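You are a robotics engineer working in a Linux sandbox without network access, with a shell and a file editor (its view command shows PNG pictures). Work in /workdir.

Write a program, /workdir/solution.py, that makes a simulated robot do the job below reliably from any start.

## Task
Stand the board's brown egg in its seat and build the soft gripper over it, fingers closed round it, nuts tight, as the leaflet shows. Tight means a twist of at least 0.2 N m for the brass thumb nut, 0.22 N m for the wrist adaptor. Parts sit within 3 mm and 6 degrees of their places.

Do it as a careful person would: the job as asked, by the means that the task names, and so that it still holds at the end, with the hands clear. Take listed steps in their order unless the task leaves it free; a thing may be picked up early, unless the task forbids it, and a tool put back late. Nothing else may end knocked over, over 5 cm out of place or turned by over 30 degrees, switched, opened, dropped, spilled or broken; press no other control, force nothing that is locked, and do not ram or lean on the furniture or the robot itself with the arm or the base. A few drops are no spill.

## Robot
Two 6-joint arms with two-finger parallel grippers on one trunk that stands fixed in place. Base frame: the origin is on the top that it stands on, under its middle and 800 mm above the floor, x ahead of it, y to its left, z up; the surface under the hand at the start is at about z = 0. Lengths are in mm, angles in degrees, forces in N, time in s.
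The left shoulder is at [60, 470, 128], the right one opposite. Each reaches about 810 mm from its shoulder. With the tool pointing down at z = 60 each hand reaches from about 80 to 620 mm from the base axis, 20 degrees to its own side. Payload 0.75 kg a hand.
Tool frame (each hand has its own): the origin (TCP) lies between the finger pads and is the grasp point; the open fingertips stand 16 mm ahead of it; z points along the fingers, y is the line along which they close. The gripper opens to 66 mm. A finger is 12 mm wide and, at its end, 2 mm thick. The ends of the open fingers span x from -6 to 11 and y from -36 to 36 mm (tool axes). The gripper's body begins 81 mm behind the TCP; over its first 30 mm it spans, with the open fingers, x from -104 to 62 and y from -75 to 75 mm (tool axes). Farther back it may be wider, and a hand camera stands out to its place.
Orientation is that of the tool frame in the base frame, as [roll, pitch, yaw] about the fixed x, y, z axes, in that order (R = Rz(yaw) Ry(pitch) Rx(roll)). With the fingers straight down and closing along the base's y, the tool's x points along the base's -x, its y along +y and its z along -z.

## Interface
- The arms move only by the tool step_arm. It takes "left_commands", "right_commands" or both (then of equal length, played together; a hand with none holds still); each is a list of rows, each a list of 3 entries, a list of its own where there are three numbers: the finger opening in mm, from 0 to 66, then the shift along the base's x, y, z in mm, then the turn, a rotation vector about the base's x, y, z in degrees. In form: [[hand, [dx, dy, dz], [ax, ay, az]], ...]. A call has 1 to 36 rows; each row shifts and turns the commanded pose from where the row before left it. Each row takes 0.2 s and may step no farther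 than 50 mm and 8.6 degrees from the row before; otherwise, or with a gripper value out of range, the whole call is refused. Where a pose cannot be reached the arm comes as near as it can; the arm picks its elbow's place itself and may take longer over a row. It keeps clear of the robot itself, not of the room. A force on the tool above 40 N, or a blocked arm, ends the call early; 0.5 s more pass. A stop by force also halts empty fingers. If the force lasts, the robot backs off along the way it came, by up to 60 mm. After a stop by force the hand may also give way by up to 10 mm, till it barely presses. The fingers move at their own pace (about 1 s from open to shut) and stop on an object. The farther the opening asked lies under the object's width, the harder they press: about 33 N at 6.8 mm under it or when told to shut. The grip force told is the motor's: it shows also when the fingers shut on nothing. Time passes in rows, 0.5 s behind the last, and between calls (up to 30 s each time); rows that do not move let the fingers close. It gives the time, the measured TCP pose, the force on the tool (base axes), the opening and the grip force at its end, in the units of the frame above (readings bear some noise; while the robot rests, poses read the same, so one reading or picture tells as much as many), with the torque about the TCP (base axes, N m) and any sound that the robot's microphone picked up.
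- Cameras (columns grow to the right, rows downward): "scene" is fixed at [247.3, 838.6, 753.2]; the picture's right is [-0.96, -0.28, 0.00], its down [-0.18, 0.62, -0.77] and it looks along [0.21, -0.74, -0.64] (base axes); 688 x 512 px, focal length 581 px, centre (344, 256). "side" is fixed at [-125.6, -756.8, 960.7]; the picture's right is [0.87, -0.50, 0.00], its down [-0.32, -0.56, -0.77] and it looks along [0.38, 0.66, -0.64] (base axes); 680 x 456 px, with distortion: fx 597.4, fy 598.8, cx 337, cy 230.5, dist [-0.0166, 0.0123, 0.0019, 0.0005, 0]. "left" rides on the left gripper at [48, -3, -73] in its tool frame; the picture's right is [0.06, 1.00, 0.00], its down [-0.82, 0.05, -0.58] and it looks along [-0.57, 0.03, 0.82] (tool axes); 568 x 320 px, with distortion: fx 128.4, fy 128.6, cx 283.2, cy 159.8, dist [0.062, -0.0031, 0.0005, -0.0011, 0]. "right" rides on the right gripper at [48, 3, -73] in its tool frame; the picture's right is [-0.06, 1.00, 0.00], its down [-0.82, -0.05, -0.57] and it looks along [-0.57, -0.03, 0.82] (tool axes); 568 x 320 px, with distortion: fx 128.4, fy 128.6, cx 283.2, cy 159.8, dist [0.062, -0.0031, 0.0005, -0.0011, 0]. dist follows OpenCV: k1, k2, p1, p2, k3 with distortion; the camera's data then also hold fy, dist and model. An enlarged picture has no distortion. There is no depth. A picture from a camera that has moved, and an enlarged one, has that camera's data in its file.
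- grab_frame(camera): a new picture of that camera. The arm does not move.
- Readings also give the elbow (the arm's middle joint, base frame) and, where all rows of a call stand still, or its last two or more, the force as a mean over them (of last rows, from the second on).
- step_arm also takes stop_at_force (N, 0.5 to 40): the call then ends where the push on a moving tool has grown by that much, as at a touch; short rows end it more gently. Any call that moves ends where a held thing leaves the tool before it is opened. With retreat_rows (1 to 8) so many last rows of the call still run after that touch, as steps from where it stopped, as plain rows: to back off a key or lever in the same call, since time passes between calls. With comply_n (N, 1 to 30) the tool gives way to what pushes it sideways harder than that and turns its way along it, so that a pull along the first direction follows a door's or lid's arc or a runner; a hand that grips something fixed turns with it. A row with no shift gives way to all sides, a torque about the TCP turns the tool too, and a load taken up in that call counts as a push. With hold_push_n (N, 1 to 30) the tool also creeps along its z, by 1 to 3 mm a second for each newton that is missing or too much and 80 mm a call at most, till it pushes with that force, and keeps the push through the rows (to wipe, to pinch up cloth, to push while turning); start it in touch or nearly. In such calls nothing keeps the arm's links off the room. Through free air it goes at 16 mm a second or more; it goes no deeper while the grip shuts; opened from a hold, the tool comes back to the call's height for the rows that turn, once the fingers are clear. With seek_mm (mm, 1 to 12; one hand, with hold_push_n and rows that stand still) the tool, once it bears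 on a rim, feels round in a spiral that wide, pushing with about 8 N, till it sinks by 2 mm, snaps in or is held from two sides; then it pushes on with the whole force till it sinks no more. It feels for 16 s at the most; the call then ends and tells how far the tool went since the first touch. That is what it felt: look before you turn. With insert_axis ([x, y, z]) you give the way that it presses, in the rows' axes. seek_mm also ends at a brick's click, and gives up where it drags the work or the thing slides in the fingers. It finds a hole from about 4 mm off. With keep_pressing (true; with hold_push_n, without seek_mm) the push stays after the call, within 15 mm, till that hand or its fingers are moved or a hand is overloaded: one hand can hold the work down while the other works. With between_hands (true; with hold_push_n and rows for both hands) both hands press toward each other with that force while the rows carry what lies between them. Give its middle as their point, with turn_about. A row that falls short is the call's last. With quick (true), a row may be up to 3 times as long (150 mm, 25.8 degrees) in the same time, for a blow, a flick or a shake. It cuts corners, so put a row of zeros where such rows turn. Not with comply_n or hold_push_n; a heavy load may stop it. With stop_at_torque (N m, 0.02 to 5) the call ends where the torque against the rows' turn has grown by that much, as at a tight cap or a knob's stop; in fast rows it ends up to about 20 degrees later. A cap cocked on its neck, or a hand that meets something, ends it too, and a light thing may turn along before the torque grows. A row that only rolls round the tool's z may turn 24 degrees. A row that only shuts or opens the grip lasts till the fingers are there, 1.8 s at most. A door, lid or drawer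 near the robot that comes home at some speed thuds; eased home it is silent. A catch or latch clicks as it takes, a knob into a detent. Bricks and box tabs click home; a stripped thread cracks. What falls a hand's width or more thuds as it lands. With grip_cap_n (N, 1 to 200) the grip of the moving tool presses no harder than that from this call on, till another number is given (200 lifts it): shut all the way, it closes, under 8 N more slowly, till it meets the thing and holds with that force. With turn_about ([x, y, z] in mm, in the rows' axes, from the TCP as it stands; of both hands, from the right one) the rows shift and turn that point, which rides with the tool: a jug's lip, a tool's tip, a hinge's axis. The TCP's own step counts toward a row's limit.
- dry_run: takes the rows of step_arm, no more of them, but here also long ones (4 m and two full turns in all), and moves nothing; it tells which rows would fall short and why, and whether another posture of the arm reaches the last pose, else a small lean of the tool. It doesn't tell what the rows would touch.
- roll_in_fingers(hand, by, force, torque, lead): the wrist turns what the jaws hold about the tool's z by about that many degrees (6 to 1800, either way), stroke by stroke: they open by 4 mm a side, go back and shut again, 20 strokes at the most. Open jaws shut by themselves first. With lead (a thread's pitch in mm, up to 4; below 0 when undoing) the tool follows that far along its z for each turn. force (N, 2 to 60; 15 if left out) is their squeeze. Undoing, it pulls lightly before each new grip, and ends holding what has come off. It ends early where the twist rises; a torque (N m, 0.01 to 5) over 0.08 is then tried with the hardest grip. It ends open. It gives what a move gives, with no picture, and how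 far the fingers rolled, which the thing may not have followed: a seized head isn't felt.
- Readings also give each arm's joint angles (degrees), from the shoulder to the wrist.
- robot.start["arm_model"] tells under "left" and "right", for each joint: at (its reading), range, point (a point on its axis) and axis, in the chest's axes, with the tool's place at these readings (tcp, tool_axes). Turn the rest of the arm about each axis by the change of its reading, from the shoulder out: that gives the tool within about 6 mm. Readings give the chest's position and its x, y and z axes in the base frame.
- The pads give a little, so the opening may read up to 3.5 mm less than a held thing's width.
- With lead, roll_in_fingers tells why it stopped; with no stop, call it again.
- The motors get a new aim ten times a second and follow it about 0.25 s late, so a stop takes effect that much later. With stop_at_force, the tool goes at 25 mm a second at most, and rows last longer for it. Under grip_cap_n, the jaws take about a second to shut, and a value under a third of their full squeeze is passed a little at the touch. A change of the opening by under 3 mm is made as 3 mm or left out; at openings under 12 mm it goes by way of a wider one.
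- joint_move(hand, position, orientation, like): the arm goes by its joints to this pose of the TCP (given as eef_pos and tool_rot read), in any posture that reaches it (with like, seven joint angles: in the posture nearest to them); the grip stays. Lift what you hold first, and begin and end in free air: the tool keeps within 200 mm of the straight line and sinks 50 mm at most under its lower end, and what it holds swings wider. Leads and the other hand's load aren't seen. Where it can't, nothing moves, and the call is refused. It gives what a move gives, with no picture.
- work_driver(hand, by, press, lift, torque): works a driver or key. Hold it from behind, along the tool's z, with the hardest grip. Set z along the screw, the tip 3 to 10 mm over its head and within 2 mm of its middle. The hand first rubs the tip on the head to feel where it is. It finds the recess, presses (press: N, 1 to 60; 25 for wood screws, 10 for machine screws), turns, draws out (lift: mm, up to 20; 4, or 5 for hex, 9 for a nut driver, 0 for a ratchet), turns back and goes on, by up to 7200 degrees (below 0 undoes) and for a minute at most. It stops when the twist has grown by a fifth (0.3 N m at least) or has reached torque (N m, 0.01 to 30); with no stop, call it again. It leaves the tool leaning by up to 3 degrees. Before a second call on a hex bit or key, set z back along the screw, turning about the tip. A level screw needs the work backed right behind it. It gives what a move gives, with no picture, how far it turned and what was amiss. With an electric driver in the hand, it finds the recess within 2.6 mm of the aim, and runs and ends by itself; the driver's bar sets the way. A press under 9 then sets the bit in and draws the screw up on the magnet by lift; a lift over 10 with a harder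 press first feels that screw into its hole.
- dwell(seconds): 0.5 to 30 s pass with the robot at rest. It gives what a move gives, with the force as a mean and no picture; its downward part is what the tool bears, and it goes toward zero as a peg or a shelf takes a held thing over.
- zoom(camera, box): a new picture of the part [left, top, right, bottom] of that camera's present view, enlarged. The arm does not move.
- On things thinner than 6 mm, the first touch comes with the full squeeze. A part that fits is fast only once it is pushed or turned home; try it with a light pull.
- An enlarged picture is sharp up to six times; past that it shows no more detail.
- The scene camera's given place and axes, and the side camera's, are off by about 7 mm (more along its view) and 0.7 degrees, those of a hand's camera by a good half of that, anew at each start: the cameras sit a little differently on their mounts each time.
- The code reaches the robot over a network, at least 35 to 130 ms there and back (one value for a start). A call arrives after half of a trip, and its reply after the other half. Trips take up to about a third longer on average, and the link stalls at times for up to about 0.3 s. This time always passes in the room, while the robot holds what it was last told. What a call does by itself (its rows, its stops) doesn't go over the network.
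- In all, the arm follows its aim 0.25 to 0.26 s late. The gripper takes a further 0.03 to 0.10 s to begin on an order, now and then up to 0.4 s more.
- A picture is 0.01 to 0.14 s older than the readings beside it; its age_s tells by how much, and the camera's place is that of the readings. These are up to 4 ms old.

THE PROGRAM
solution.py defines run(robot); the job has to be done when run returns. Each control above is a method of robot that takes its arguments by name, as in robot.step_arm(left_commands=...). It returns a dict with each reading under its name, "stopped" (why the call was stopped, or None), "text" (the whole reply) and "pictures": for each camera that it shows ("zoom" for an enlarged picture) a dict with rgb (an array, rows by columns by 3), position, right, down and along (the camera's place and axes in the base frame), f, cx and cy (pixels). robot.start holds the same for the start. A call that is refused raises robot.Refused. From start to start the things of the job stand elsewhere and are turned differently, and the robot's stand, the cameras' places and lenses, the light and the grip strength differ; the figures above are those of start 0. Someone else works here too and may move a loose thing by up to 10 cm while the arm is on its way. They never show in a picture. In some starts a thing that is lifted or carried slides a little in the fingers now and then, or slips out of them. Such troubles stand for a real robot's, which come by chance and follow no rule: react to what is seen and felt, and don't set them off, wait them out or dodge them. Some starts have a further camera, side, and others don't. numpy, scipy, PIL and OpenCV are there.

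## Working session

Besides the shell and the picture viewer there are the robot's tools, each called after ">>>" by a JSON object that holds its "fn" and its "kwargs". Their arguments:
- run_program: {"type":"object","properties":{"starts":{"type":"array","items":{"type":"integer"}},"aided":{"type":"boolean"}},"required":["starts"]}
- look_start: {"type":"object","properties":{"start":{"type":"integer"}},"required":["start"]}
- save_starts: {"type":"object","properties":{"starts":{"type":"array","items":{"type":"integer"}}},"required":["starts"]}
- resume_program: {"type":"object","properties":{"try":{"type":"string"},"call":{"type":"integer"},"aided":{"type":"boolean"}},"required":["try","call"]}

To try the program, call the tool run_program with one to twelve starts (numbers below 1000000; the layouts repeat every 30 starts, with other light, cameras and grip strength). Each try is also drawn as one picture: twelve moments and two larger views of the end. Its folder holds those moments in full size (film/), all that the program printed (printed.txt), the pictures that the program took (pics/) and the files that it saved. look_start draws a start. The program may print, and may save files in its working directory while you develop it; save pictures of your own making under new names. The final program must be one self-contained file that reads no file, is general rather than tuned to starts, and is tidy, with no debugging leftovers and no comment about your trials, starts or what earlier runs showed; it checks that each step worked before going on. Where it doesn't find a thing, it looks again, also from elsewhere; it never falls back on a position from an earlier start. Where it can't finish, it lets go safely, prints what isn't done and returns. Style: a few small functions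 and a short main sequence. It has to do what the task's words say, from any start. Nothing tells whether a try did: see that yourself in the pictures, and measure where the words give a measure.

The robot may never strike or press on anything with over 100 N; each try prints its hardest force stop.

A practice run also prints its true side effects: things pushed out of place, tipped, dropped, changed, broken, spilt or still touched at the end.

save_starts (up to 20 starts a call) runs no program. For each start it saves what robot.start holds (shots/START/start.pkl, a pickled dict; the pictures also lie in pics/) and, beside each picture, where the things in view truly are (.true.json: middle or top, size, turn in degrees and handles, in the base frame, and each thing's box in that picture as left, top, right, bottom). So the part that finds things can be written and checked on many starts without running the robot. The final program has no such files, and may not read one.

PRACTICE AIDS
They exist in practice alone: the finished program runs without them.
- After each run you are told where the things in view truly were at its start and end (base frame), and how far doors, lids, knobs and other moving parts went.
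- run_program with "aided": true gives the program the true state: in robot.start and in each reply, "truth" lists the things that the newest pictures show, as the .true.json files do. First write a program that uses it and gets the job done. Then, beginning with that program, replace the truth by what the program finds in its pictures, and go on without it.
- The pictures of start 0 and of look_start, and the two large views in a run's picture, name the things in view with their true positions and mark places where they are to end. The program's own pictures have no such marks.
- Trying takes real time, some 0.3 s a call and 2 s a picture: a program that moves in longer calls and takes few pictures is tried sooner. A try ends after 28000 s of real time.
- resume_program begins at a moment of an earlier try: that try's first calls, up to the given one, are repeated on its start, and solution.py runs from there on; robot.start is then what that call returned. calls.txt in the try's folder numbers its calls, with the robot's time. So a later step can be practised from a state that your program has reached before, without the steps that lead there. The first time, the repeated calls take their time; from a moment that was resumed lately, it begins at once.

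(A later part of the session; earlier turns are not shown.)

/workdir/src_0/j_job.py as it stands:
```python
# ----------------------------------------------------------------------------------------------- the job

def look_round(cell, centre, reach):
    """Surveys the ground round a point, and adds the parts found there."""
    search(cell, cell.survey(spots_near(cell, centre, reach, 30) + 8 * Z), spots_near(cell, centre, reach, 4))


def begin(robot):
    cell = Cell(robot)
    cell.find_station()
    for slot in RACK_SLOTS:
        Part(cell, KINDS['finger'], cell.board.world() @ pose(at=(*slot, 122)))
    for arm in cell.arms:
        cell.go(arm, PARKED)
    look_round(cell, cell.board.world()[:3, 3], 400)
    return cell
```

```bash
cd /workdir; cat src/i_handling.py
```

```text
# ---------------------------------------------------------------------------------------------- handling

RACK_WAY = pose(at=np.array([(-46, 0, 2), (0, 0, 2), (0, 0, 0)]))
STEP = 7.5
BACKS = np.array([0, 8, 20, 35, 50, 75, 100, 130])


class Site(namedtuple('Site', 'base way')):
    """A place for a part, as the last of a way of poses in the frame of a thing."""

    def world(self):
        return self.base.world() @ self.way

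    def axis(self):
        """The direction of the way's last stretch."""
        return unit(np.diff(self.world()[-2:, :3, 3], axis=0)[0])

    def tolerance(self):
        return np.r_[.4 + .8 * abs(self.axis() @ self.world()[-1, :3, :3]), 1.5, 1.5, 2]


def backed(tools, distance):
    """Tool poses drawn back between the fingers' own line and straight up."""
    y, z = tools[..., :3, 1], tools[..., :3, 2]
    return frame(np.eye(3), np.multiply.outer(distance, unit(Z - y * y[..., 2:] - z))) @ tools


def standoffs(arm, tools, clearance, least):
    """From how far back the tool poses are best approached, and at what cost."""
    backs, costs, tight = np.zeros(len(tools)), np.full(len(tools), np.inf), np.zeros(len(tools))
    left = np.arange(len(tools))
    for back in BACKS:
        q = arm.joints(backed(tools[left], back))
        left, q = left[leeway(q) > 1], q[leeway(q) > 1]
        room = clearance(q)
        tight[left] = np.maximum(tight[left], (2 + .1 * back) / (abs(room) + .5) + 8 / (leeway(q) + 2))
        free = (room > 15) & (back >= least)
        backs[left[free]], costs[left[free]] = back, tight[left[free]] + back / 100
        left = left[~free & (room > .3 + .03 * back)]
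    return backs, costs


def reach(cell, arm, part, T, grips, opening, slack=0):
    """Standoffs and costs of these grips on the part if it lay at T, for each of its like turns."""
    tools = combine(T @ part.kind.symmetry, grips)
    found, usable = np.full((2, len(tools)), np.inf), tools[:, 2, 2] < .3
    clearance = cell.clearance(arm, opening, [part], [(part.shape, T)], laden=False)
    found[:, usable] = standoffs(arm, tools[usable], lambda q: clearance(q) + slack, 50)
    return found.reshape(2, -1, len(grips))


def way_costs(cell, arm, part, way, grips, opening, slack=0):
    """The same costs for a part that is led along a way of poses, and taken or let go at the last."""
    costs = reach(cell, arm, part, way[-1], grips, opening, slack)[1]
    clearance = cell.clearance(arm, part.kind.width, [part], laden=False)
    for T in way[:-1]:
        tools = combine(T @ part.kind.symmetry, grips)[np.isfinite(costs).ravel()]
        costs[np.isfinite(costs)] += .5 * standoffs(arm, tools, lambda q: clearance(q) + slack, 0)[1]
    return costs


def rack_sites(cell, part):
    """The free slots of the rack, for a finger that faces either way."""
    others = [inv(cell.board.world()) @ other.world() for other in cell.parts if other is not part]
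    return [Site(cell.board, RACK_WAY @ pose((0, 0, yaw), (x - yaw / 25, y, 122)))
            for x, y in RACK_SLOTS if all(norm(T[:3, 3] - (x, y, 122)) > 25 for T in others) for yaw in (0, 180)]


def resting_sites(cell, part):
    """Sites on free stretches of the board, or in the rack, where a part could be put down."""
    if part.kind.shape is FINGER:
        return rack_sites(cell, part)
    spots = move(cell.board.world(), grid(rect(-95, 130, -270, 280), 15, 9))
    others = np.vstack([move(t.world(), t.shape.points) for t in cell.things() if t is not part])
    room = norm(spots[:, None, :2] - others[others[:, 2] > BOARD_TOP + 3, :2], axis=2).min(1) - part.shape.radius
    room[cell.hidden(spots, spots.mean(0) + 9000 * Z, [part])] = -1
    turns = about(Z, np.arange(0, 120, 20))
    if part.kind.round:
        turns = np.r_[pose()[None], about(Z, np.arange(0, 360, 45)) @ about(Y, 90)]
    turns = turns @ pose(at=-part.shape.middle)
    turns = along(Z, BOARD_TOP - move(turns, part.shape.points)[..., 2].min(1)) @ turns
    worth, places = np.minimum(room, 60) - .03 * norm(spots - part.centre(), axis=1) - 99 * (room < 8), []
    for _ in range(5):
        best = spots[worth.argmax()]
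        places += list(pose(at=best * (1, 1, 0)) @ turns) * int(worth.max() > -30)
        worth[norm(spots - best, axis=1) < 110] = -99
    return [Site(cell.board, inv(cell.board.world()) @ along(Z, [12, 0]) @ T) for T in places]


def plan(cell, part, site, detour):
    """The cost, the arm and grip to take a part with, and the site to take it to next."""
    kind, sites = part.kind, [Site(part, part.way_in), site] + (resting_sites(cell, part) if detour else [])
    costs = np.array([[way_costs(cell, arm, part, other.world(), kind.grips, kind.ajar if other is site else kind.gape)
                       for arm in cell.arms] for other in sites])
    ends = costs.min(2)
    hops = (ends[:, None] + ends + kind.costs + 2 * kind.grips[:, 2, 2] + 5).reshape(len(sites), len(sites), -1)
    total, after = dijkstra(hops.min(2), indices=1, return_predecessors=True)
    after = max(after[0], 1)
    side, k = divmod(hops[0, after].argmin(), len(kind.grips))
    return total[0], cell.arms[side], kind.symmetry[costs[0, side, :, k].argmin()] @ kind.grips[k], sites[after]


def easiest(cell, parts, site):
    """The part that is easiest to bring to a site, with its plan."""
    for detour in (False, True):
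        best = min([(*plan(cell, part, site, detour), part) for part in parts], key=lambda option: option[0])
        if best[0] < (np.inf if detour else 16):
            return best[1:]
    raise Setback(f'no hand gets at the {parts[0].kind.name}')


def approach(cell, part, arm, grip):
    """Brings the open fingers round a part, at this pose of the tool in the part's frame."""
    back = reach(cell, arm, part, part.world(), grip[None], part.kind.gape)[0, 0, 0] or 50
    arm.opening = part.kind.gape
    cell.go(arm, arm.joints(backed(part.world() @ grip, back)))
    stops = [back] + [stop for stop in (45, 18) if stop < back - 15] + [0]
    for stop, after in zip(stops, stops[1:]):
        if not cell.observe(part, cell.look(arm, part.centre(), part.kind.size + 14)):
            part.sure = False
            raise Setback(f'the {part.kind.name} is not where it was')
        arm.glide(inv(grip), *backed(part.world() @ grip, [stop, after]) @ inv(grip))
    return back


def pinch(part, arm, grip):
    arm.settle(inv(grip), part.world(), np.array([1, 1, 1, 2, 2, 2]), 5)
    arm.set_jaws(0, part.kind.squeeze)
    arm.grasp = arm.width
    if not part.kind.least - 6 < arm.width < part.kind.width + 2:
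        raise Setback(f'the fingers missed the {part.kind.name}')


def pick(cell, part, arm, grip):
    """Takes hold of a part. Tells how far to draw back with it."""
    kind, back = part.kind, approach(cell, part, arm, grip)
    part.sure = False
    pinch(part, arm, grip)
    if kind.soft:
        part.shape = Squashed(kind.shape, grip[:3, 1], min(1, (arm.width + .6) / kind.width))
    cell.belief.adopt(part, arm)
    part.local[1, 3] -= move(part.local, (grip @ np.r_[PINCH, 1])[:3])[1]
    arm.load = cell.belief.reset(part, shaken(part, 1))
    return back


def lift(cell, part, arm, grip):
    """Takes a part out of where it lies."""
    back = pick(cell, part, arm, grip)
    way, part.way_in = part.world() @ part.way_in[::-1], pose()[None]
    for start, goal in zip(way, way[1:]):
        arm.glide(part.local, start, goal)
    arm.glide(pose(), arm.world(), backed(arm.world(), back), 20)
    check_load(cell, arm)


def shaken(part, scale):
    """The doubt about a held part that may have slid or turned between the fingers."""
    doubt = loose(inv(part.local) @ pose(at=PINCH), scale * np.array([1.2, .2, 1.2]), scale * np.array([2, 4, 2]))
    keep = np.diag([1, 1, 1, 1, 1, not part.kind.round])
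    return keep @ doubt @ keep


def check_load(cell, arm, view=None):
    """Sees how the held part lies in the fingers."""
    part = arm.load
    view = view or cell.snap(arm.camera, part.centre(), part.kind.size + 10)
    for scale in (.2, 2, 5):
        cell.belief.loosen(part, shaken(part, scale))
        if cell.observe(part, view):
            return
    raise Setback(f'the {part.kind.name} has slipped')


def bring(cell, arm, site):
    """Carries the held part to the last stretch of a site's way. Gives the site, turned to suit the hand."""
    part, grip = arm.load, inv(arm.load.local)
    costs = way_costs(cell, arm, part, site.world(), grip[None], part.kind.ajar, slack=3)
    if np.isinf(costs.min()):
        raise Setback(f'the {part.kind.name} lies wrongly in the fingers')
    site = Site(site.base, site.way @ part.kind.symmetry[costs.argmin()])
    tool = site.world()[0] @ grip
    back = standoffs(arm, tool[None], cell.clearance(arm), 20 * (len(site.way) < 3))[0][0]
    back = back or 60 * (len(site.way) < 3)
    cell.go(arm, arm.joints(backed(tool, back)))
    for k in range(2):
        cell.bearings(cell.snap(arm.camera))
        watch(cell, arm, site)
        way = site.world() @ inv(part.local)
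        way = np.r_[backed(way[0], [back, 15, 0] if len(way) < 3 else [back, 0]), way[1:-1]] @ part.local
        arm.glide(part.local, *way[k:k + 2])
    return site


def watch(cell, arm, site, camera=None):
    """Looks at the held part and at the place that it is to go to. Tells whether that place was seen."""
    part = arm.load
    ends = np.array([part.centre(), move(site.world()[-1], part.shape.middle)])
    view = cell.snap(camera or arm.camera, ends.mean(0), norm(ends[0] - ends[1]) / 2 + part.kind.size + 8)
    if camera is None:
        check_load(cell, arm, view)
        return cell.review(view, site.base)
    return cell.review(view, site.base) and cell.observe(part, view, .6)


def let_go(cell, arm, part):
    """Opens the fingers, and draws them back without brushing the part."""
    tool = arm.world()
    roomy = cell.clearance(arm, part.kind.gape, [part])(arm.q) > 2
    arm.set_jaws(part.kind.gape if roomy else part.kind.ajar)
    arm.glide(pose(), tool, backed(tool, 6), 3.5)
    back = standoffs(arm, tool[None], cell.clearance(arm, without=[part]), 50)[0][0] or 60
    arm.glide(pose(), *backed(tool, [6, back]), 15)


def release(cell, arm, parent):
    """Leaves the held part on a thing."""
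    part, arm.load = arm.load, None
    part.shape = part.kind.shape
    cell.belief.adopt(part, parent)
    cell.belief.loosen(part, part.kind.doubt(1.5, 3))
    cell.jolt()
    let_go(cell, arm, part)


def put_down(cell, arm, site):
    """Leaves the held part at a resting site."""
    part, site = arm.load, bring(cell, arm, site)
    goal = site.world()[-1]
    arm.glide(part.local, part.world(), pose(at=2 * Z) @ goal, 6)
    arm.settle(part.local, goal, np.array([1, 1, .7, 2, 2, 2]), 3)
    release(cell, arm, site.base)
    part.way_in, part.sure = inv(site.way[-1]) @ site.way, part.kind.shape is FINGER


def fetch(cell, parts, site):
    """Brings one of these loose parts to a site, with as many changes of grip as that needs."""
    part = easiest(cell, parts, site)[-1] if len(parts) > 1 else parts[0]
    for _ in range(4):
        if not part.sure:
            confirm(cell, part)
        arm, grip, stop, _ = easiest(cell, [part], site)
        lift(cell, part, arm, grip)
        if stop is site:
            return arm, bring(cell, arm, site)
        put_down(cell, arm, stop)
    raise Setback(f'the {part.kind.name} does not come into a useful grip')


# ---------------------------------------------------------------------------------------------- fitting

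def align(cell, arm, site, helpers=()):
    """Looks and corrects till the held part stands exactly before the last stretch of its way."""
    for k in range(3):
        if not watch(cell, arm, site):
            cell.bearings(cell.snap(arm.camera))
        for camera in helpers:
            watch(cell, arm, site, camera)
        if k and abs(arm.error(arm.load.local, site.world()[-2]) / site.tolerance()).max() < 1.3:
            return
        arm.settle(arm.load.local, site.world()[-2], site.tolerance())


def enter(arm, site, depth=5.5):
    """Feeds the held part forward, keeping it on its line. Tells whether it got that deep."""
    start, axis, aim = site.world()[-2], site.axis(), 0
    for _ in range(12):
        sunk = (arm.load.world() - start)[:3, 3] @ axis
        if sunk > depth:
            return True
        aim = min(max(aim, sunk) + 1.5, sunk + np.clip((4 - arm.bearing(axis)) / 2, -1, 3.5))
        arm.correct(arm.load.local, pose(at=aim * axis) @ start, site.tolerance())
    return False


def shortfall(part, site):
    return (site.world()[-1] - part.world())[:3, 3] @ site.axis()


def insert(cell, arm, site, forces=(3,), short=1.5):
    """Pushes the held part home along its way, feeling for the opening if it bears on a rim."""
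    part = arm.load
    for _ in range(3):
        align(cell, arm, site)
        if not enter(arm, site):
            arm.feel(site.axis(), forces[0], 3)
        for force in forces:
            arm.press(site.axis(), force)
            if shortfall(part, site) < short:
                return
        watch(cell, arm, site)
        arm.glide(part.local, part.world(), site.world()[-2], 5)
    raise Setback(f'the {part.kind.name} does not go home')


def nestle(cell, arm, site):
    """Stands the egg in its seat."""
    align(cell, arm, site)
    for share in (.4, .7, 1):
        arm.correct(arm.load.local, site.world()[0] @ along(Z, -10 * share), site.tolerance())
    arm.press(-Z, 2)


def slide(cell, arm, site):
    """Slides a finger into its slot. The stand would give way to a push, so only the pictures tell how it goes."""
    part = arm.load
    for _ in range(4):
        align(cell, arm, site, cell.fixed)
        for _ in range(6):
            left, goal = shortfall(part, site), site.world()[-1]
            stride = min(left + 1, 8 if left > 25 else 14)
            arm.glide(part.local, *(goal @ along(X, [left, left - stride])), 3)
            cell.jolt(3)
            watch(cell, arm, site)
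            if shortfall(part, site) < 1:
                return
            if shortfall(part, site) > left - stride / 2:
                break
        if left < 15:
            return
        arm.glide(part.local, part.world(), site.world()[-2], 5)
        cell.jolt(3)
    raise Setback('the finger does not go into its slot')


def best_stroke(cell, arm, part):
    """The best clockwise stroke of a hand round a threaded part: its worth, and the grips along it."""
    clearance, options = cell.clearance(arm, part.kind.gape, [part]), []
    for lean in (0, -10, 10, -17, 17, -24, 24, -32, 32, -40, 40):
        grip = pose((0, 180 - lean, 0), part.kind.waist * Z) @ pose(at=(not lean) * 2 * X - PINCH)
        grips = about(Z, -np.arange(0, 720, STEP)) @ grip
        q = arm.joints(part.world() @ grips)
        good = (leeway(q) > 3) & (clearance(q) > 3) & (abs(q - np.roll(q, 1, 0)).max(1) < 25)
        run = 0
        for k in range(len(q)):
            run = min(run + 1, 41) * good[k]
            options.append(((run - 1) / (1 + (lean / 17) ** 2), grips[k + 1 - run:k + 1]))
    return max(options, key=lambda option: option[0])


def wind(arm, held, axis, degrees, **options):
    """Turns a frame held by the hand clockwise about the z of another, and leads it onto that axis."""
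    start = inv(axis) @ arm.world() @ held
    shares = np.linspace(0, 1, round(degrees / STEP) + 1)[1:]
    off = np.r_[start[:2, 3], .3 + degrees / 330, twist(swing(Z, start[:3, 2]))[3:]]
    path = axis @ untwist(-np.outer(shares, off)) @ pivot(start[:3, 3], about(Z, -degrees * shares)) @ start
    return arm.steer(arm.joints(path @ inv(held)), **options)


def tighten(arm, axis, torque):
    """Turns on in small steps till the twist is high enough. Tells whether it got so."""
    for k in range(8):
        arm.send(arm.joints(axis @ about(Z, [-2]) @ inv(axis) @ arm.world()))
        if arm.torque[2] > torque or k > 1 and arm.torque[2] < .15:
            break
    return arm.torque[2] > torque


def screw(cell, part, goal):
    """Runs a threaded part down to its place and tightens it."""
    part.local = goal @ along(Z, (inv(goal) @ part.local)[2, 3])
    cell.belief.reset(part, spread(.3, .3, 1.5, 1, 1, 0))
    (_, grips), arm = max([(best_stroke(cell, arm, part), arm) for arm in cell.arms], key=lambda o: o[0][0])
    stroke, home = STEP * (len(grips) - 1), inv(cell.board.world()) @ part.world()
    k = standoffs(arm, part.world() @ grips, cell.clearance(arm, part.kind.gape), 50)[1].argmin()
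    approach(cell, part, arm, grips[k])
    for _ in range(int(4500 / stroke)):
        arm.opening = part.kind.gape
        arm.steer(arm.joints(part.world() @ grips[:k + 1:2][::-1]), wait=1, rest=1, quick=True)
        view = cell.snap(arm.camera, part.centre(), 50)
        cell.review(view)
        if not cell.observe(part, view):
            raise Setback(f'the {part.kind.name} has come off')
        pinch(part, arm, grips[0])
        axis = part.world()
        held, k = inv(arm.world()) @ axis, len(grips) - 1
        axis[:2, 3] += np.clip((cell.board.world() @ home - axis)[:2, 3] / 3, -1, 1)
        for share in np.array_split(range(k), k // 13 + 1):
            if wind(arm, held, axis, STEP * len(share), stop_at_torque=.12) and tighten(arm, axis, .33):
                return let_go(cell, arm, part)
        part.local = part.local @ along(Z, -1.1 * stroke / 360)
        cell.belief.loosen(part, spread(.1, .1, .4, .2, .2, 0))
        cell.jolt(.6)
    raise Setback(f'the {part.kind.name} does not get tight')
```

```bash
cd /workdir; cat src/j_job.py dev/hooks.py dev/r_job.py; cat dev/sum.sh
```

```text
# ----------------------------------------------------------------------------------------------- the job

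TRIES = 6


def look_round(cell, centre, reach):
    """Surveys the ground round a point, and adds the parts found there."""
    search(cell, cell.survey(spots_near(cell, centre, reach, 30) + 8 * Z), spots_near(cell, centre, reach, 4))


def begin(cell):
    cell.find_station()
    for slot in RACK_SLOTS:
        finger = Part(cell, KINDS['finger'], cell.board.world() @ pose(at=(*slot, 122)))
        finger.way_in, finger.sure = RACK_WAY, True
    for arm in cell.arms:
        cell.go(arm, PARKED)
    look_round(cell, cell.board.world()[:3, 3], 400)
    cell.begun = True


def loose_parts(cell, kind):
    """The parts of a kind that are still to be fitted. If none is known, they are looked for."""
    for centre, reach in [(place, 130) for other, place in cell.refuted if other is kind][-1:] + [
            (cell.board.world()[:3, 3], 520), (None, None)]:
        parts = [part for part in cell.parts if part.kind is kind and not part.placed]
        if kind.shape is EGG:
            parts = [egg for egg in parts if norm(egg.local[:2, 3] - SPARE_EGG) > 35]
        if parts:
            return parts
        if reach:
            look_round(cell, centre, reach)
    raise Setback(f'no {kind.name} is to be seen')


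def misfit(part, goal):
    """How far a part is from its place, in mm and in degrees."""
    offsets = inv(goal @ part.kind.symmetry) @ part.local
    turn = norm(twist(offsets)[:, 3:], axis=1)
    offset = offsets[turn.argmin()]
    return norm(move(offset, part.shape.middle) - part.shape.middle), \
        angle(offset[:3, 2], Z) if part.kind.round else turn.min()


def inspect(cell, part, goal):
    """Makes sure, from two sides if need be, that a part sits in its place."""
    arm, views = max(cell.arms, key=lambda arm: effort(arm.q, PARKED)), []
    for _ in range(3):
        centre, radius = part.centre(), part.kind.size + 25
        views.append(cell.examine(centre, radius, views, [part]) if views else cell.look(arm, centre, radius))
        cell.review(views[-1], part.parent)
        shift, turn = misfit(part, goal) if cell.observe(part, views[-1]) else (9, 9)
        if shift < (1.2 if len(views) < 2 else 2.3) and turn < (3 if len(views) < 2 else 5):
            return
    raise Setback(f'the {part.kind.name} does not sit right')


def recover(cell):
    """Leaves both hands empty and clear after a setback."""
    for arm in cell.arms:
        part = arm.load
        if part is not None and arm.width < min(arm.grasp - 4, part.kind.least - 6):
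            cell.parts.remove(part)
            cell.refuted.append((part.kind, part.centre()))
            arm.load = None
        elif part is not None:
            sites = resting_sites(cell, part)
            costs = [way_costs(cell, arm, part, site.world(), inv(part.local)[None], part.kind.gape).min()
                     for site in sites]
            put_down(cell, arm, sites[np.argmin(costs)])
        if cell.clearance(arm)(arm.q) < 10:
            arm.set_jaws(arm.width + 6)
            arm.glide(pose(), arm.world(), backed(arm.world(), 45), 10)


def fit(cell, name, base, way, skill, thread=0, **options):
    """Fits one part and checks it. A threaded part is set on, and then screwed down by the thread's length."""
    kind, goal = KINDS[name], way[-1] @ along(Z, -thread)
    for _ in range(TRIES):
        try:
            recover(cell)
            arm, site = fetch(cell, loose_parts(cell, kind), Site(base, way))
            part = arm.load
            skill(cell, arm, site, **options)
            release(cell, arm, base)
            part.local = part.local @ inv(site.way[-1]) @ way[-1]
            cell.belief.reset(part, kind.doubt(1.5, 3))
            if thread:
                screw(cell, part, goal)
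            inspect(cell, part, goal)
            part.placed = True
            return part
        except Setback as trouble:
            print(f'Once more: {trouble}.')
    raise Setback(f'the {name} is not fitted')


def build(cell):
    stand = cell.stand
    fit(cell, 'seat', stand, along(Z, [25, 12]), insert)
    fit(cell, 'egg', stand, along(Z, [38, 31.7]), nestle)
    palm = fit(cell, 'palm', stand, along(Z, [177, 152]), insert)
    for post in POSTS:
        fit(cell, 'nut', stand, pose(at=(*post, 0)) @ along(Z, [177, 166.5]), insert, 6.5, forces=[2])
    slot = pose(at=np.array([(90, 0, 8.7), (69, 0, 8.7), (40, 0, 8.7)]))
    fingers = [fit(cell, 'finger', palm, about(Z, bearing) @ slot, slide) for bearing in (180, 60, -60)]
    for finger in fingers:
        fit(cell, 'ring', finger, along(Z, [38, 16]), insert, forces=[3, 8, 14])
    fit(cell, 'manifold', palm, about(Z, 60) @ along(Z, [61, 33]), insert, forces=[3, 8, 14])
    adaptor = fit(cell, 'adaptor', palm, along(Z, [61, 51]), insert, 7, forces=[2])
    fit(cell, 'coupling', adaptor, along(Z, [48, 33]), insert, forces=[3, 8, 14, 22])


def run(robot):
    cell = Cell(robot)
    try:
        begin(cell)
        build(cell)
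    except Setback as trouble:
        print(f'Not finished: {trouble}, and the leaflet\'s later steps are not done.')
    recover(cell)
    for arm in cell.arms:
        cell.go(arm, PARKED)
# ---- development aids
import pickle, os, time as _time
def overlay(view, items, scale=1, colour=(0,255,0)):
    im = cv2.resize(view.rgb, None, fx=scale, fy=scale, interpolation=cv2.INTER_CUBIC)
    for k,(shape, T, owner) in enumerate(items):
        uv = np.round((view.marks(shape, T, owner).pixels + .5) * scale - .5).astype(int)
        im[uv[:,1].clip(0,im.shape[0]-1), uv[:,0].clip(0,im.shape[1]-1)] = colour[k] if isinstance(colour,list) else colour
    return im
class Fake:
    def __init__(s, start): s.start = start
import sys, io
_G = globals()
class _P(pickle.Pickler):
    def persistent_id(s, o):
        if isinstance(o, Shape):
            for k, v in _G.items():
                if v is o and k.isupper(): return k
        if type(o).__name__ == 'Kind':
            return 'KIND:' + o.name
        if o is _G.get('_ROBOT', _P): return 'ROBOT'
class _U(pickle.Unpickler):
    def persistent_load(s, k):
        if k.startswith('KIND:'): return KINDS[k[5:]]
        return _G.get('_ROBOT') if k == 'ROBOT' else _G[k]
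    def find_class(s, m, n):
        if m == 'SOL': return _G[n]
        return super().find_class(m, n)
def _vget(s):
    d = dict(s.__dict__); d['image'] = None; d['maps'] = {}; d['rgb'] = cv2.imencode('.png', s.rgb)[1]; return d
def _vset(s, d):
    s.__dict__.update(d); s.rgb = cv2.imdecode(s.rgb, 1); s.image = cv2.GaussianBlur(np.sqrt(s.rgb.astype(np.float32) + 4) * 16, (0, 0), .8)
View.__getstate__, View.__setstate__ = _vget, _vset
import types
_M = sys.modules['SOL'] = types.ModuleType('SOL')
for _k, _v in list(_G.items()):
    if isinstance(_v, type) and _v.__module__ in (View.__module__, 'SOL') and not _k.startswith('_'):
        setattr(_M, _k, _v)
for _v in list(vars(_M).values()):
    if isinstance(_v, type): _v.__module__ = 'SOL'
def save(obj, name):
    with open(name, 'wb') as f: _P(f).dump(obj)
def load(name):
    with open(name, 'rb') as f: return _U(f).load()
np.set_printoptions(suppress=True, linewidth=190, precision=1)
_LOG = []
def log(*a):
    if not _LOG: _LOG.append(open('log.txt', 'a'))
    _LOG[0].write(' '.join(map(str, a)) + '\n'); _LOG[0].flush()
WALL = {}; _T0 = _time.time()
class Spy:
    """Counts calls and keeps the last reply."""
    def __init__(s, robot, n=0): s.r, s.n, s.start, s.Refused, s.last, s.time = robot, n, robot.start, robot.Refused, None, 0
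    def __getattr__(s, k):
        def call(**kw):
            t = _time.time(); r = getattr(s.r, k)(**kw); w = WALL.setdefault(k, [0, 0, 0]); w[0] += 1; w[1] += _time.time() - t; w[2] += r.get('time', s.time) - (s.time or r.get('time', 0)); s.n += 1; s.last = r; s.time = r.get('time', s.time)
            return r
        return call
_send = Arm.send
def _spied_send(s, path, *a, **k):
    q0 = s.q.copy(); r = _send(s, path, *a, **k); goal = np.reshape(path, (-1, 6))[-1]
    if r or abs(goal - s.q).max() > 4.5 or _G.get('VERBOSE', 0) > 2:
        log('   send', s.robot.n, s.name, len(np.reshape(path, (-1, 6))), 'rows from', q0, 'to', goal, 'miss', s.q - goal, 'F', s.force, r, s.robot.last['text'][:400].replace('\n', ' | ') if abs(goal - s.q).max() > 5 else '')
    return r
Arm.send = _spied_send
def shot(view, things, tag=''):
    im = overlay(view, [(t.shape, t.world(), t) for t in things], colour=[(255,0,255)] * (len(things) - 1) + [(0,255,0)])
    n = _G['_ROBOT'].n
    os.makedirs('o', exist_ok=True); cv2.imwrite('o/%04d_%s.jpg' % (n, tag), im[..., ::-1])
_observe = Cell.observe
def _spied_observe(s, thing, view, least=.5):
    D = s.belief.doubt(thing, view.camera); d = np.sqrt(np.diag(D).clip(0))
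    r = _observe(s, thing, view, least)
    if _G.get('_ROBOT') is not None:
        name = thing.kind.name if hasattr(thing, 'kind') else 'stand' if thing is s.stand else 'board' if thing is s.board else 'station' if thing is s.station else 'jaws'
        f = _G['_FIT']; minor = name in ('station', 'jaws')
        if (f.seen > 0 or hasattr(thing, 'kind') and not thing.placed) and (_G.get('VERBOSE', 0) > minor or not r and not minor): log('   see', s.robot.n, view.camera.name, name, r, 'score %.2f seen %d sur %.0f' % (f.score, f.seen, surprise(f, D)), 'step', f.step, 'doubt', d)
        if f.seen > 0 and not minor and (name not in ('stand', 'board') or not r) or _G.get('VERBOSE', 0) > 1 and name == 'station': shot(view, [t for t in s.things() if t is not thing and name != 'station' and _G.get('VERBOSE')] + [thing], name + ('' if r else '_NO'))
    return r
Cell.observe = _spied_observe
_track = track
def track(*a, **k):
    _G['_FIT'] = _track(*a, **k); return _G['_FIT']
def _wrap(name, show=None):
    f = _G[name]
    def g(*a, **k):
        r = _G['_ROBOT']; n, t = r.n, _time.process_time()
        part = [x.kind.name for x in a if isinstance(x, Part)]
        try: out = f(*a, **k)
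        except Setback as e:
            log(name, *part, 'calls %d-%d' % (n, r.n), 'SETBACK', e)
            if isinstance(a[0], Cell) and not os.path.exists('ck_%d.pkl' % r.n): save((a[0], None), 'ck_%d.pkl' % r.n)
            raise
        log(name, *part, 'calls %d-%d t %.0f cpu %.1f' % (n, r.n, r.time, _time.process_time() - t), show(out, *a) if show else '')
        return out
    _G[name] = g
def _where(c, p): return '%s tilt %.0f' % (move(inv(c.board.world()), p.centre()), angle(p.world()[:3, 2], Z))
def spy_on():
    _wrap('confirm', lambda o, c, p: _where(c, p))
    _wrap('easiest', lambda o, c, p, w: '%s %s %s theta %.0f tilt %.0f rest %s' % (o[3].kind.name, _where(c, o[3]), o[0].name, angle(o[1][:3, 2], -Z), angle((o[3].world() @ o[1])[:3, 2], -Z), None if o[2] is w else twist(o[2].way[-1])))
    for n in ('put_down', 'insert', 'slide', 'nestle', 'screw', 'inspect'): _wrap(n)
    _wrap('pick', lambda o, c, p, a, g: 'back %d width %.1f off %s' % (o, a.width, twist(p.local @ g)))
    _wrap('bring'); _wrap('release')
    _wrap('look_round', lambda o, c, *a: '; '.join(p.kind.name + ' ' + _where(c, p) for p in c.parts[3:] if not p.placed))
def checkpoint(c, extra=None):
    save((c, extra), 'ck_%d.pkl' % c.robot.n); log('CHECKPOINT', c.robot.n, 't %.0f wall %.0f cpu %.0f' % (c.robot.time, _time.time() - _T0, _time.process_time()), {k: [round(x) for x in v] for k, v in WALL.items()})
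def start(robot):
    """A fresh cell, or the one named in dev/resume.txt."""
    path = open('/workdir/dev/resume.txt').read().split()
    robot = _G['_ROBOT'] = Spy(robot); spy_on()
    if 'pictures' in robot.start and robot.start.get('time', 1) == 0:
        c = _G['CELL'] = Cell(robot); begin(c); checkpoint(c); return c, None
    robot.n = int(path[1]); c, extra = load('/workdir/runs/%s/ck_%s.pkl' % tuple(path))
    c.begun = True; _G['CELL'] = c
    for a in c.arms: a.strain = getattr(a, 'strain', a.lag)
    for p in c.parts:
        if not isinstance(p.shape, Squashed): p.shape = p.kind.shape
        if not hasattr(p, 'sure'): p.sure, p.way_in = (True, RACK_WAY) if p.kind.name == 'finger' else (False, pose()[None])
    return c, extra
def state(arm, goal=None, tag=''):
    e = twist(inv(goal) @ arm.world() @ arm.load.local) if goal is not None else twist(arm.world())
    log('   ', tag, arm.robot.n, 'err', e, 'F', arm.force, 'T', arm.torque.round(2).tolist(), 'w %.1f' % arm.width, arm.robot.last.get('stopped'))
def first(c, name): return [p for p in c.parts if p.kind.name == name and not p.placed]

_snap = Cell.snap
def _spied_snap(s, camera, centre=None, radius=None):
    v = _snap(s, camera, centre, radius)
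    if _G.get('RECORD') is not None:
        RECORD.append(dict(n=s.robot.n, camera=camera.name, view=v, q=[a.q.copy() for a in s.arms], width=[a.width for a in s.arms], whole=centre is None))
    return v
Cell.snap = _spied_snap

_press = Arm.push
def _spied_press(s, axis, force, *a, **k):
    before, t = s.world(), s.robot.time
    r = _press(s, axis, force, *a, **k); seek = k; L = s.robot.last
    log('    press', s.robot.n, force, seek, 'went', (s.world() - before)[:3, 3], 'err', twist(inv(_G['GOAL']) @ s.load.world()) if s.load and 'GOAL' in _G else '', 'F', s.force, 'mean', L.get(s.name + '_mean force'), 'w %.1f t %.1f' % (s.width, s.robot.time - t), (r or '')[17:110])
    return r
Arm.push = _spied_press
_align = align
def align(cell, arm, site, *a, **k):
    n = cell.robot.n; _align(cell, arm, site, *a, **k); _G['GOAL'] = site.world()[-1]
    log('    align %d-%d' % (n, cell.robot.n), arm.error(arm.load.local, site.world()[-2]), 'doubt', np.sqrt(np.diag(cell.belief.doubt(arm.load, site.base)).clip(0)))
_watch, _misfit, _fit = watch, misfit, fit
def watch(cell, arm, site, camera=None):
    r = _watch(cell, arm, site, camera)
    if arm.load.kind.name == 'finger': log('    watch', cell.robot.n, camera and camera.name, r, arm.error(arm.load.local, site.world()[-1]), 'F', arm.force, 'stand', twist(cell.stand.local))
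    return r
def misfit(part, goal):
    r = _misfit(part, goal); log('    misfit %.1f mm %.1f deg' % r, twist(inv(goal) @ part.local), 'doubt', np.sqrt(np.diag(CELL.belief.doubt(part, part.parent)).clip(0))); return r
def fit(cell, name, base, way, *a, **k):
    count = _G.setdefault('COUNT', {}); count[name] = count.get(name, 0) + 1
    done = [p for p in cell.parts if p.placed and p.kind.name == name]
    if name in _G.get('SKIP', ()): return
    if len(done) >= count[name]:
        return min(done, key=lambda p: norm((inv(base.world()) @ p.world())[:2, 3] - way[-1][:2, 3]))
    log('FIT', name, count[name]); r = _fit(cell, name, base, way, *a, **k); checkpoint(cell); return r
def report(c, part, base, goal):
    e = twist(inv(base.world() @ goal) @ part.world())
    log('  REPORT', part.kind.name, e[:3], 'tilt %.1f' % angle((base.world() @ goal)[:3, 2], part.world()[:3, 2]), 'turn', e[3:], 'doubt', np.sqrt(np.diag(c.belief.doubt(part, base)).clip(0)))
def view_from(c, folder, k):
    import json, glob
    f = glob.glob('/workdir/runs/%s/pics/%03d_*.png' % (folder, k))[0]
    p = json.load(open(f[:-3] + 'json')); p['rgb'] = cv2.imread(f)[..., ::-1].copy(); v = View(p)
    best = None
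    for arm in c.arms:
        q = joint_angles(arm.shoulder, arm.side, v.told @ inv(arm.camera.mounts[0]))
        if arm.name in p.get('camera', p.get('of', 'left')): arm.q = q; return c.stamp(v, arm.camera)

_enter = enter
def enter(arm, site, *a, **k):
    start, axis = site.world()[-2], site.axis()
    c0 = arm.correct; trail = []
    def spy(*a, **k):
        r = c0(*a, **k); e = twist(inv(start) @ arm.load.world()); trail.append('%.1f,%.1f,%.1f|%.0f' % (*e[:3], arm.bearing(axis))); return r
    arm.correct = spy
    try: r = _enter(arm, site, *a, **k)
    finally: del arm.correct
    log('    enter', r, '  '.join(trail)); return r

_wind, _tighten, _best = wind, tighten, best_stroke
_TRAIL = []
def _tq(arm, S):
    e = (inv(S) @ arm.world() @ pose(at=PINCH))[:3, 3]
    return '[%.1f,%.1f,%.1f F%.0f,%.0f,%.0f T%.2f/%.2f w%.1f]' % (*e, *arm.force, -arm.torque @ arm.reading[:3, 2], arm.torque[2], arm.width)
def wind(arm, held, axis, *a, **k):
    c = _G['CELL']; S = c.board.world() @ _G['HOME'] if 'HOME' in _G else axis
    t0 = _tq(arm, axis); r = _wind(arm, held, axis, *a, **k); e = inv(axis) @ arm.world() @ held
    log('    wind', arm.robot.n, 't %.0f' % arm.robot.time, t0, '->', _tq(arm, axis), 'tilt %.1f' % angle(e[:3, 2], Z), 'stand', twist(c.stand.local)[[0, 1, 5]], 'h %.1f' % (inv(c.stand.world()) @ axis)[2, 3], (r or '')[17:70]); return r
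def tighten(arm, axis, *a, **k):
    s0 = arm.send; trail = []
    def spy(*a, **k):
        r = s0(*a, **k); trail.append(_tq(arm, axis)); return r
    arm.send = spy
    try: r = _tighten(arm, axis, *a, **k)
    finally: del arm.send
    log('    tighten', arm.robot.n, r, ' '.join(trail)); return r
def best_stroke(cell, arm, part):
    r = _best(cell, arm, part); log('    stroke', arm.name, 'worth %.1f lean %.0f angle %.0f' % (r[0], angle(r[1][0, :3, 2], -Z) if len(r[1]) else 0, STEP * (len(r[1]) - 1))); return r
VERBOSE = 1; TRIES = 3; SKIP = ('nut',); LIMIT = 1150
class TimeUp(BaseException): pass
_print = print
def print(*a): log('PRINT', _G['_ROBOT'].n, *a)
_fit2 = fit
def fit(cell, name, base, *a, **k):
    if base is None: return
    try: return _fit2(cell, name, base, *a, **k)
    except Setback as e:
        log('FAILED', e)
        if name == 'palm': raise
_play = Arm.play
def _limited(s, *a, **k):
    if s.robot.time > _G.setdefault('T0', s.robot.time) + LIMIT: raise TimeUp
    r = _play(s, *a, **k)
    if r and 'seek_mm' not in k and 'stop_at_torque' not in k: log('   STOP', s.robot.n, r[:200])
    return r
Arm.play = _limited
def run(robot):
    try:
        c, _ = start(robot); build(c)
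    except TimeUp: log('TIME UP')
    except Setback as e: log('ENDED', e)
    except Exception:
        import traceback; log('CRASH', traceback.format_exc())
    checkpoint(CELL)
for d in /workdir/runs/$1*; do echo "== $(basename $d)"; grep -E "^(FIT|PRINT|FAILED|ENDED|TIME|CRASH|   STOP)" $d/log.txt | sed 's/Once more: //; s/^FIT //; s/^PRINT/!/' | cut -c1-110 | tr '\n' ';'; echo; grep CHECKPOINT $d/log.txt | tail -1; done
```

```bash
cd /workdir; sh dev/sum.sh 041; wc -l runs/041*/log.txt
```

```text
== 041_start0
seat 1;! 42 the seat is not where it was seen.;! 99 the seat is not where it was seen.;! 145 no camera gets near enough.;FAILED the seat is not fitted;egg 1;! 242 the egg does not sit right.;! 247 no hand gets at the egg.;! 247 no hand gets at the egg.;FAILED the egg is not fitted;palm 1;finger 1;! 318 the finger lies wrongly in the fingers.;! 349 the finger is not where it was.;! 361 no hand gets at the finger.;FAILED the finger is not fitted;finger 2;! 387 the finger has slipped.;! 563 the finger does not sit right.;! 569 the finger is not where it was seen.;FAILED the finger is not fitted;finger 3;! 642 the finger does not sit right.;! 648 the finger is not where it was seen.;! 652 the finger is not where it was.;FAILED the finger is not fitted;manifold 1;! 833 the manifold does not go home.;! 868 the manifold is not where it was.;! 874 the manifold is not where it was seen.;FAILED the manifold is not fitted;adaptor 1;! 1041 the adaptor does not go home.;TIME UP;
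CHECKPOINT 1057 t 1150 wall 1953 cpu 181 {'step_arm': [720, 1476, 1138], 'grab_frame': [140, 102, 0], 'zoom': [197, 134, 0]}
== 041_start1
seat 1;egg 1;   STOP 126 stopped in row 1 (left hand): the held thing left the tool; the commanded pose is now the measured;! 126 the left hand met something.;! 217 the egg does not sit right.;! 222 the egg is not where it was seen.;FAILED the egg is not fitted;palm 1;finger 1;finger 2;! 440 the finger does not sit right.;! 446 the finger is not where it was seen.;! 470 the finger has slipped.;FAILED the finger is not fitted;finger 3;! 675 the finger does not go into its slot.;! 834 the finger does not sit right.;! 840 the finger is not where it was seen.;FAILED the finger is not fitted;ring 1;manifold 1;adaptor 1;! 999 the adaptor is not where it was seen.;TIME UP;
CHECKPOINT 1152 t 1150 wall 2040 cpu 151 {'step_arm': [809, 1579, 1138], 'grab_frame': [112, 78, 0], 'zoom': [231, 175, 0]}
== 041_start13
seat 1;egg 1;palm 1;finger 1;! 388 the finger does not sit right.;! 394 the finger is not where it was seen.;! 481 the finger does not sit right.;FAILED the finger is not fitted;finger 2;! 487 the finger is not where it was seen.;! 490 the finger is not where it was.;! 499 the finger is not where it was.;FAILED the finger is not fitted;finger 3;! 509 the finger is not where it was.;! 515 the finger is not where it was seen.;! 532 the finger is not where it was seen.;FAILED the finger is not fitted;manifold 1;! 538 the manifold is not where it was seen.;! 670 the manifold does not sit right.;! 675 the manifold is not where it was seen.;FAILED the manifold is not fitted;adaptor 1;! 737 the adaptor is not where it was.;! 743 the adaptor is not where it was seen.;! 760 the adaptor is not where it was seen.;FAILED the adaptor is not fitted;
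CHECKPOINT 760 t 895 wall 1472 cpu 209 {'step_arm': [470, 971, 884], 'grab_frame': [119, 92, 0], 'zoom': [171, 143, 0]}
== 041_start2
seat 1;! 47 the seat is not where it was.;! 56 the seat is not where it was.;! 65 the seat is not where it was.;FAILED the seat is not fitted;egg 1;! 92 the egg lies wrongly in the fingers.;! 167 the egg does not sit right.;! 200 the egg lies wrongly in the fingers.;FAILED the egg is not fitted;palm 1;finger 1;! 302 the finger has slipped.;! 334 the finger is not where it was.;! 340 the finger is not where it was seen.;FAILED the finger is not fitted;finger 2;! 371 the finger has slipped.;! 517 the finger does not sit right.;! 523 the finger is not where it was seen.;FAILED the finger is not fitted;finger 3;ring 1;! 732 the fingers missed the ring.;   STOP 749 stopped in row 1 (right hand): the force on the tool passed its limit at 40 N (the readings are fr;! 749 the right hand met something.;! 760 the fingers missed the ring.;FAILED the ring is not fitted;manifold 1;adaptor 1;! 930 the adaptor is not where it was.;! 942 the adaptor is not where it was seen.;! 960 the adaptor is not where it was seen.;FAILED the adaptor is not fitted;
CHECKPOINT 960 t 975 wall 1474 cpu 187 {'step_arm': [630, 1009, 963], 'grab_frame': [126, 82, 0], 'zoom': [204, 144, 0]}
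== 041_start6
seat 1;egg 1;palm 1;finger 1;! 237 the finger lies wrongly in the fingers.;! 269 the finger is not where it was.;! 275 the finger is not where it was seen.;FAILED the finger is not fitted;finger 2;! 279 the finger is not where it was.;! 289 the finger is not where it was.;! 297 the finger is not where it was.;FAILED the finger is not fitted;finger 3;! 312 the finger is not where it was.;! 321 the finger is not where it was.;! 327 no hand gets at the finger.;FAILED the finger is not fitted;manifold 1;! 453 the manifold does not go home.;! 618 the manifold does not go home.;! 759 the manifold does not go home.;FAILED the manifold is not fitted;adaptor 1;! 882 the adaptor is not where it was.;! 888 the adaptor is not where it was seen.;! 909 the adaptor is not where it was seen.;FAILED the adaptor is not fitted;
CHECKPOINT 909 t 1123 wall 2046 cpu 168 {'step_arm': [647, 1632, 1111], 'grab_frame': [118, 91, 0], 'zoom': [144, 98, 0]}
== 041_start8
seat 1;egg 1;! 180 the egg lies wrongly in the fingers.;palm 1;finger 1;finger 2;! 476 the finger has slipped.;! 476 the right arm has no free way.;! 476 the right arm has no free way.;FAILED the finger is not fitted;finger 3;! 476 the right arm has no free way.;! 476 the right arm has no free way.;! 476 the right arm has no free way.;FAILED the finger is not fitted;ring 1;! 476 the right arm has no free way.;! 476 the right arm has no free way.;! 476 the right arm has no free way.;FAILED the ring is not fitted;manifold 1;! 476 the right arm has no free way.;! 476 the right arm has no free way.;! 476 the right arm has no free way.;FAILED the manifold is not fitted;adaptor 1;! 476 the right arm has no free way.;! 476 the right arm has no free way.;! 476 the right arm has no free way.;FAILED the adaptor is not fitted;
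CHECKPOINT 476 t 497 wall 905 cpu 101 {'step_arm': [339, 659, 485], 'grab_frame': [48, 34, 0], 'zoom': [89, 66, 0]}
   826 runs/041_start0/log.txt
  1008 runs/041_start1/log.txt
   723 runs/041_start13/log.txt
   865 runs/041_start2/log.txt
   687 runs/041_start6/log.txt
   384 runs/041_start8/log.txt
  4493 total
```

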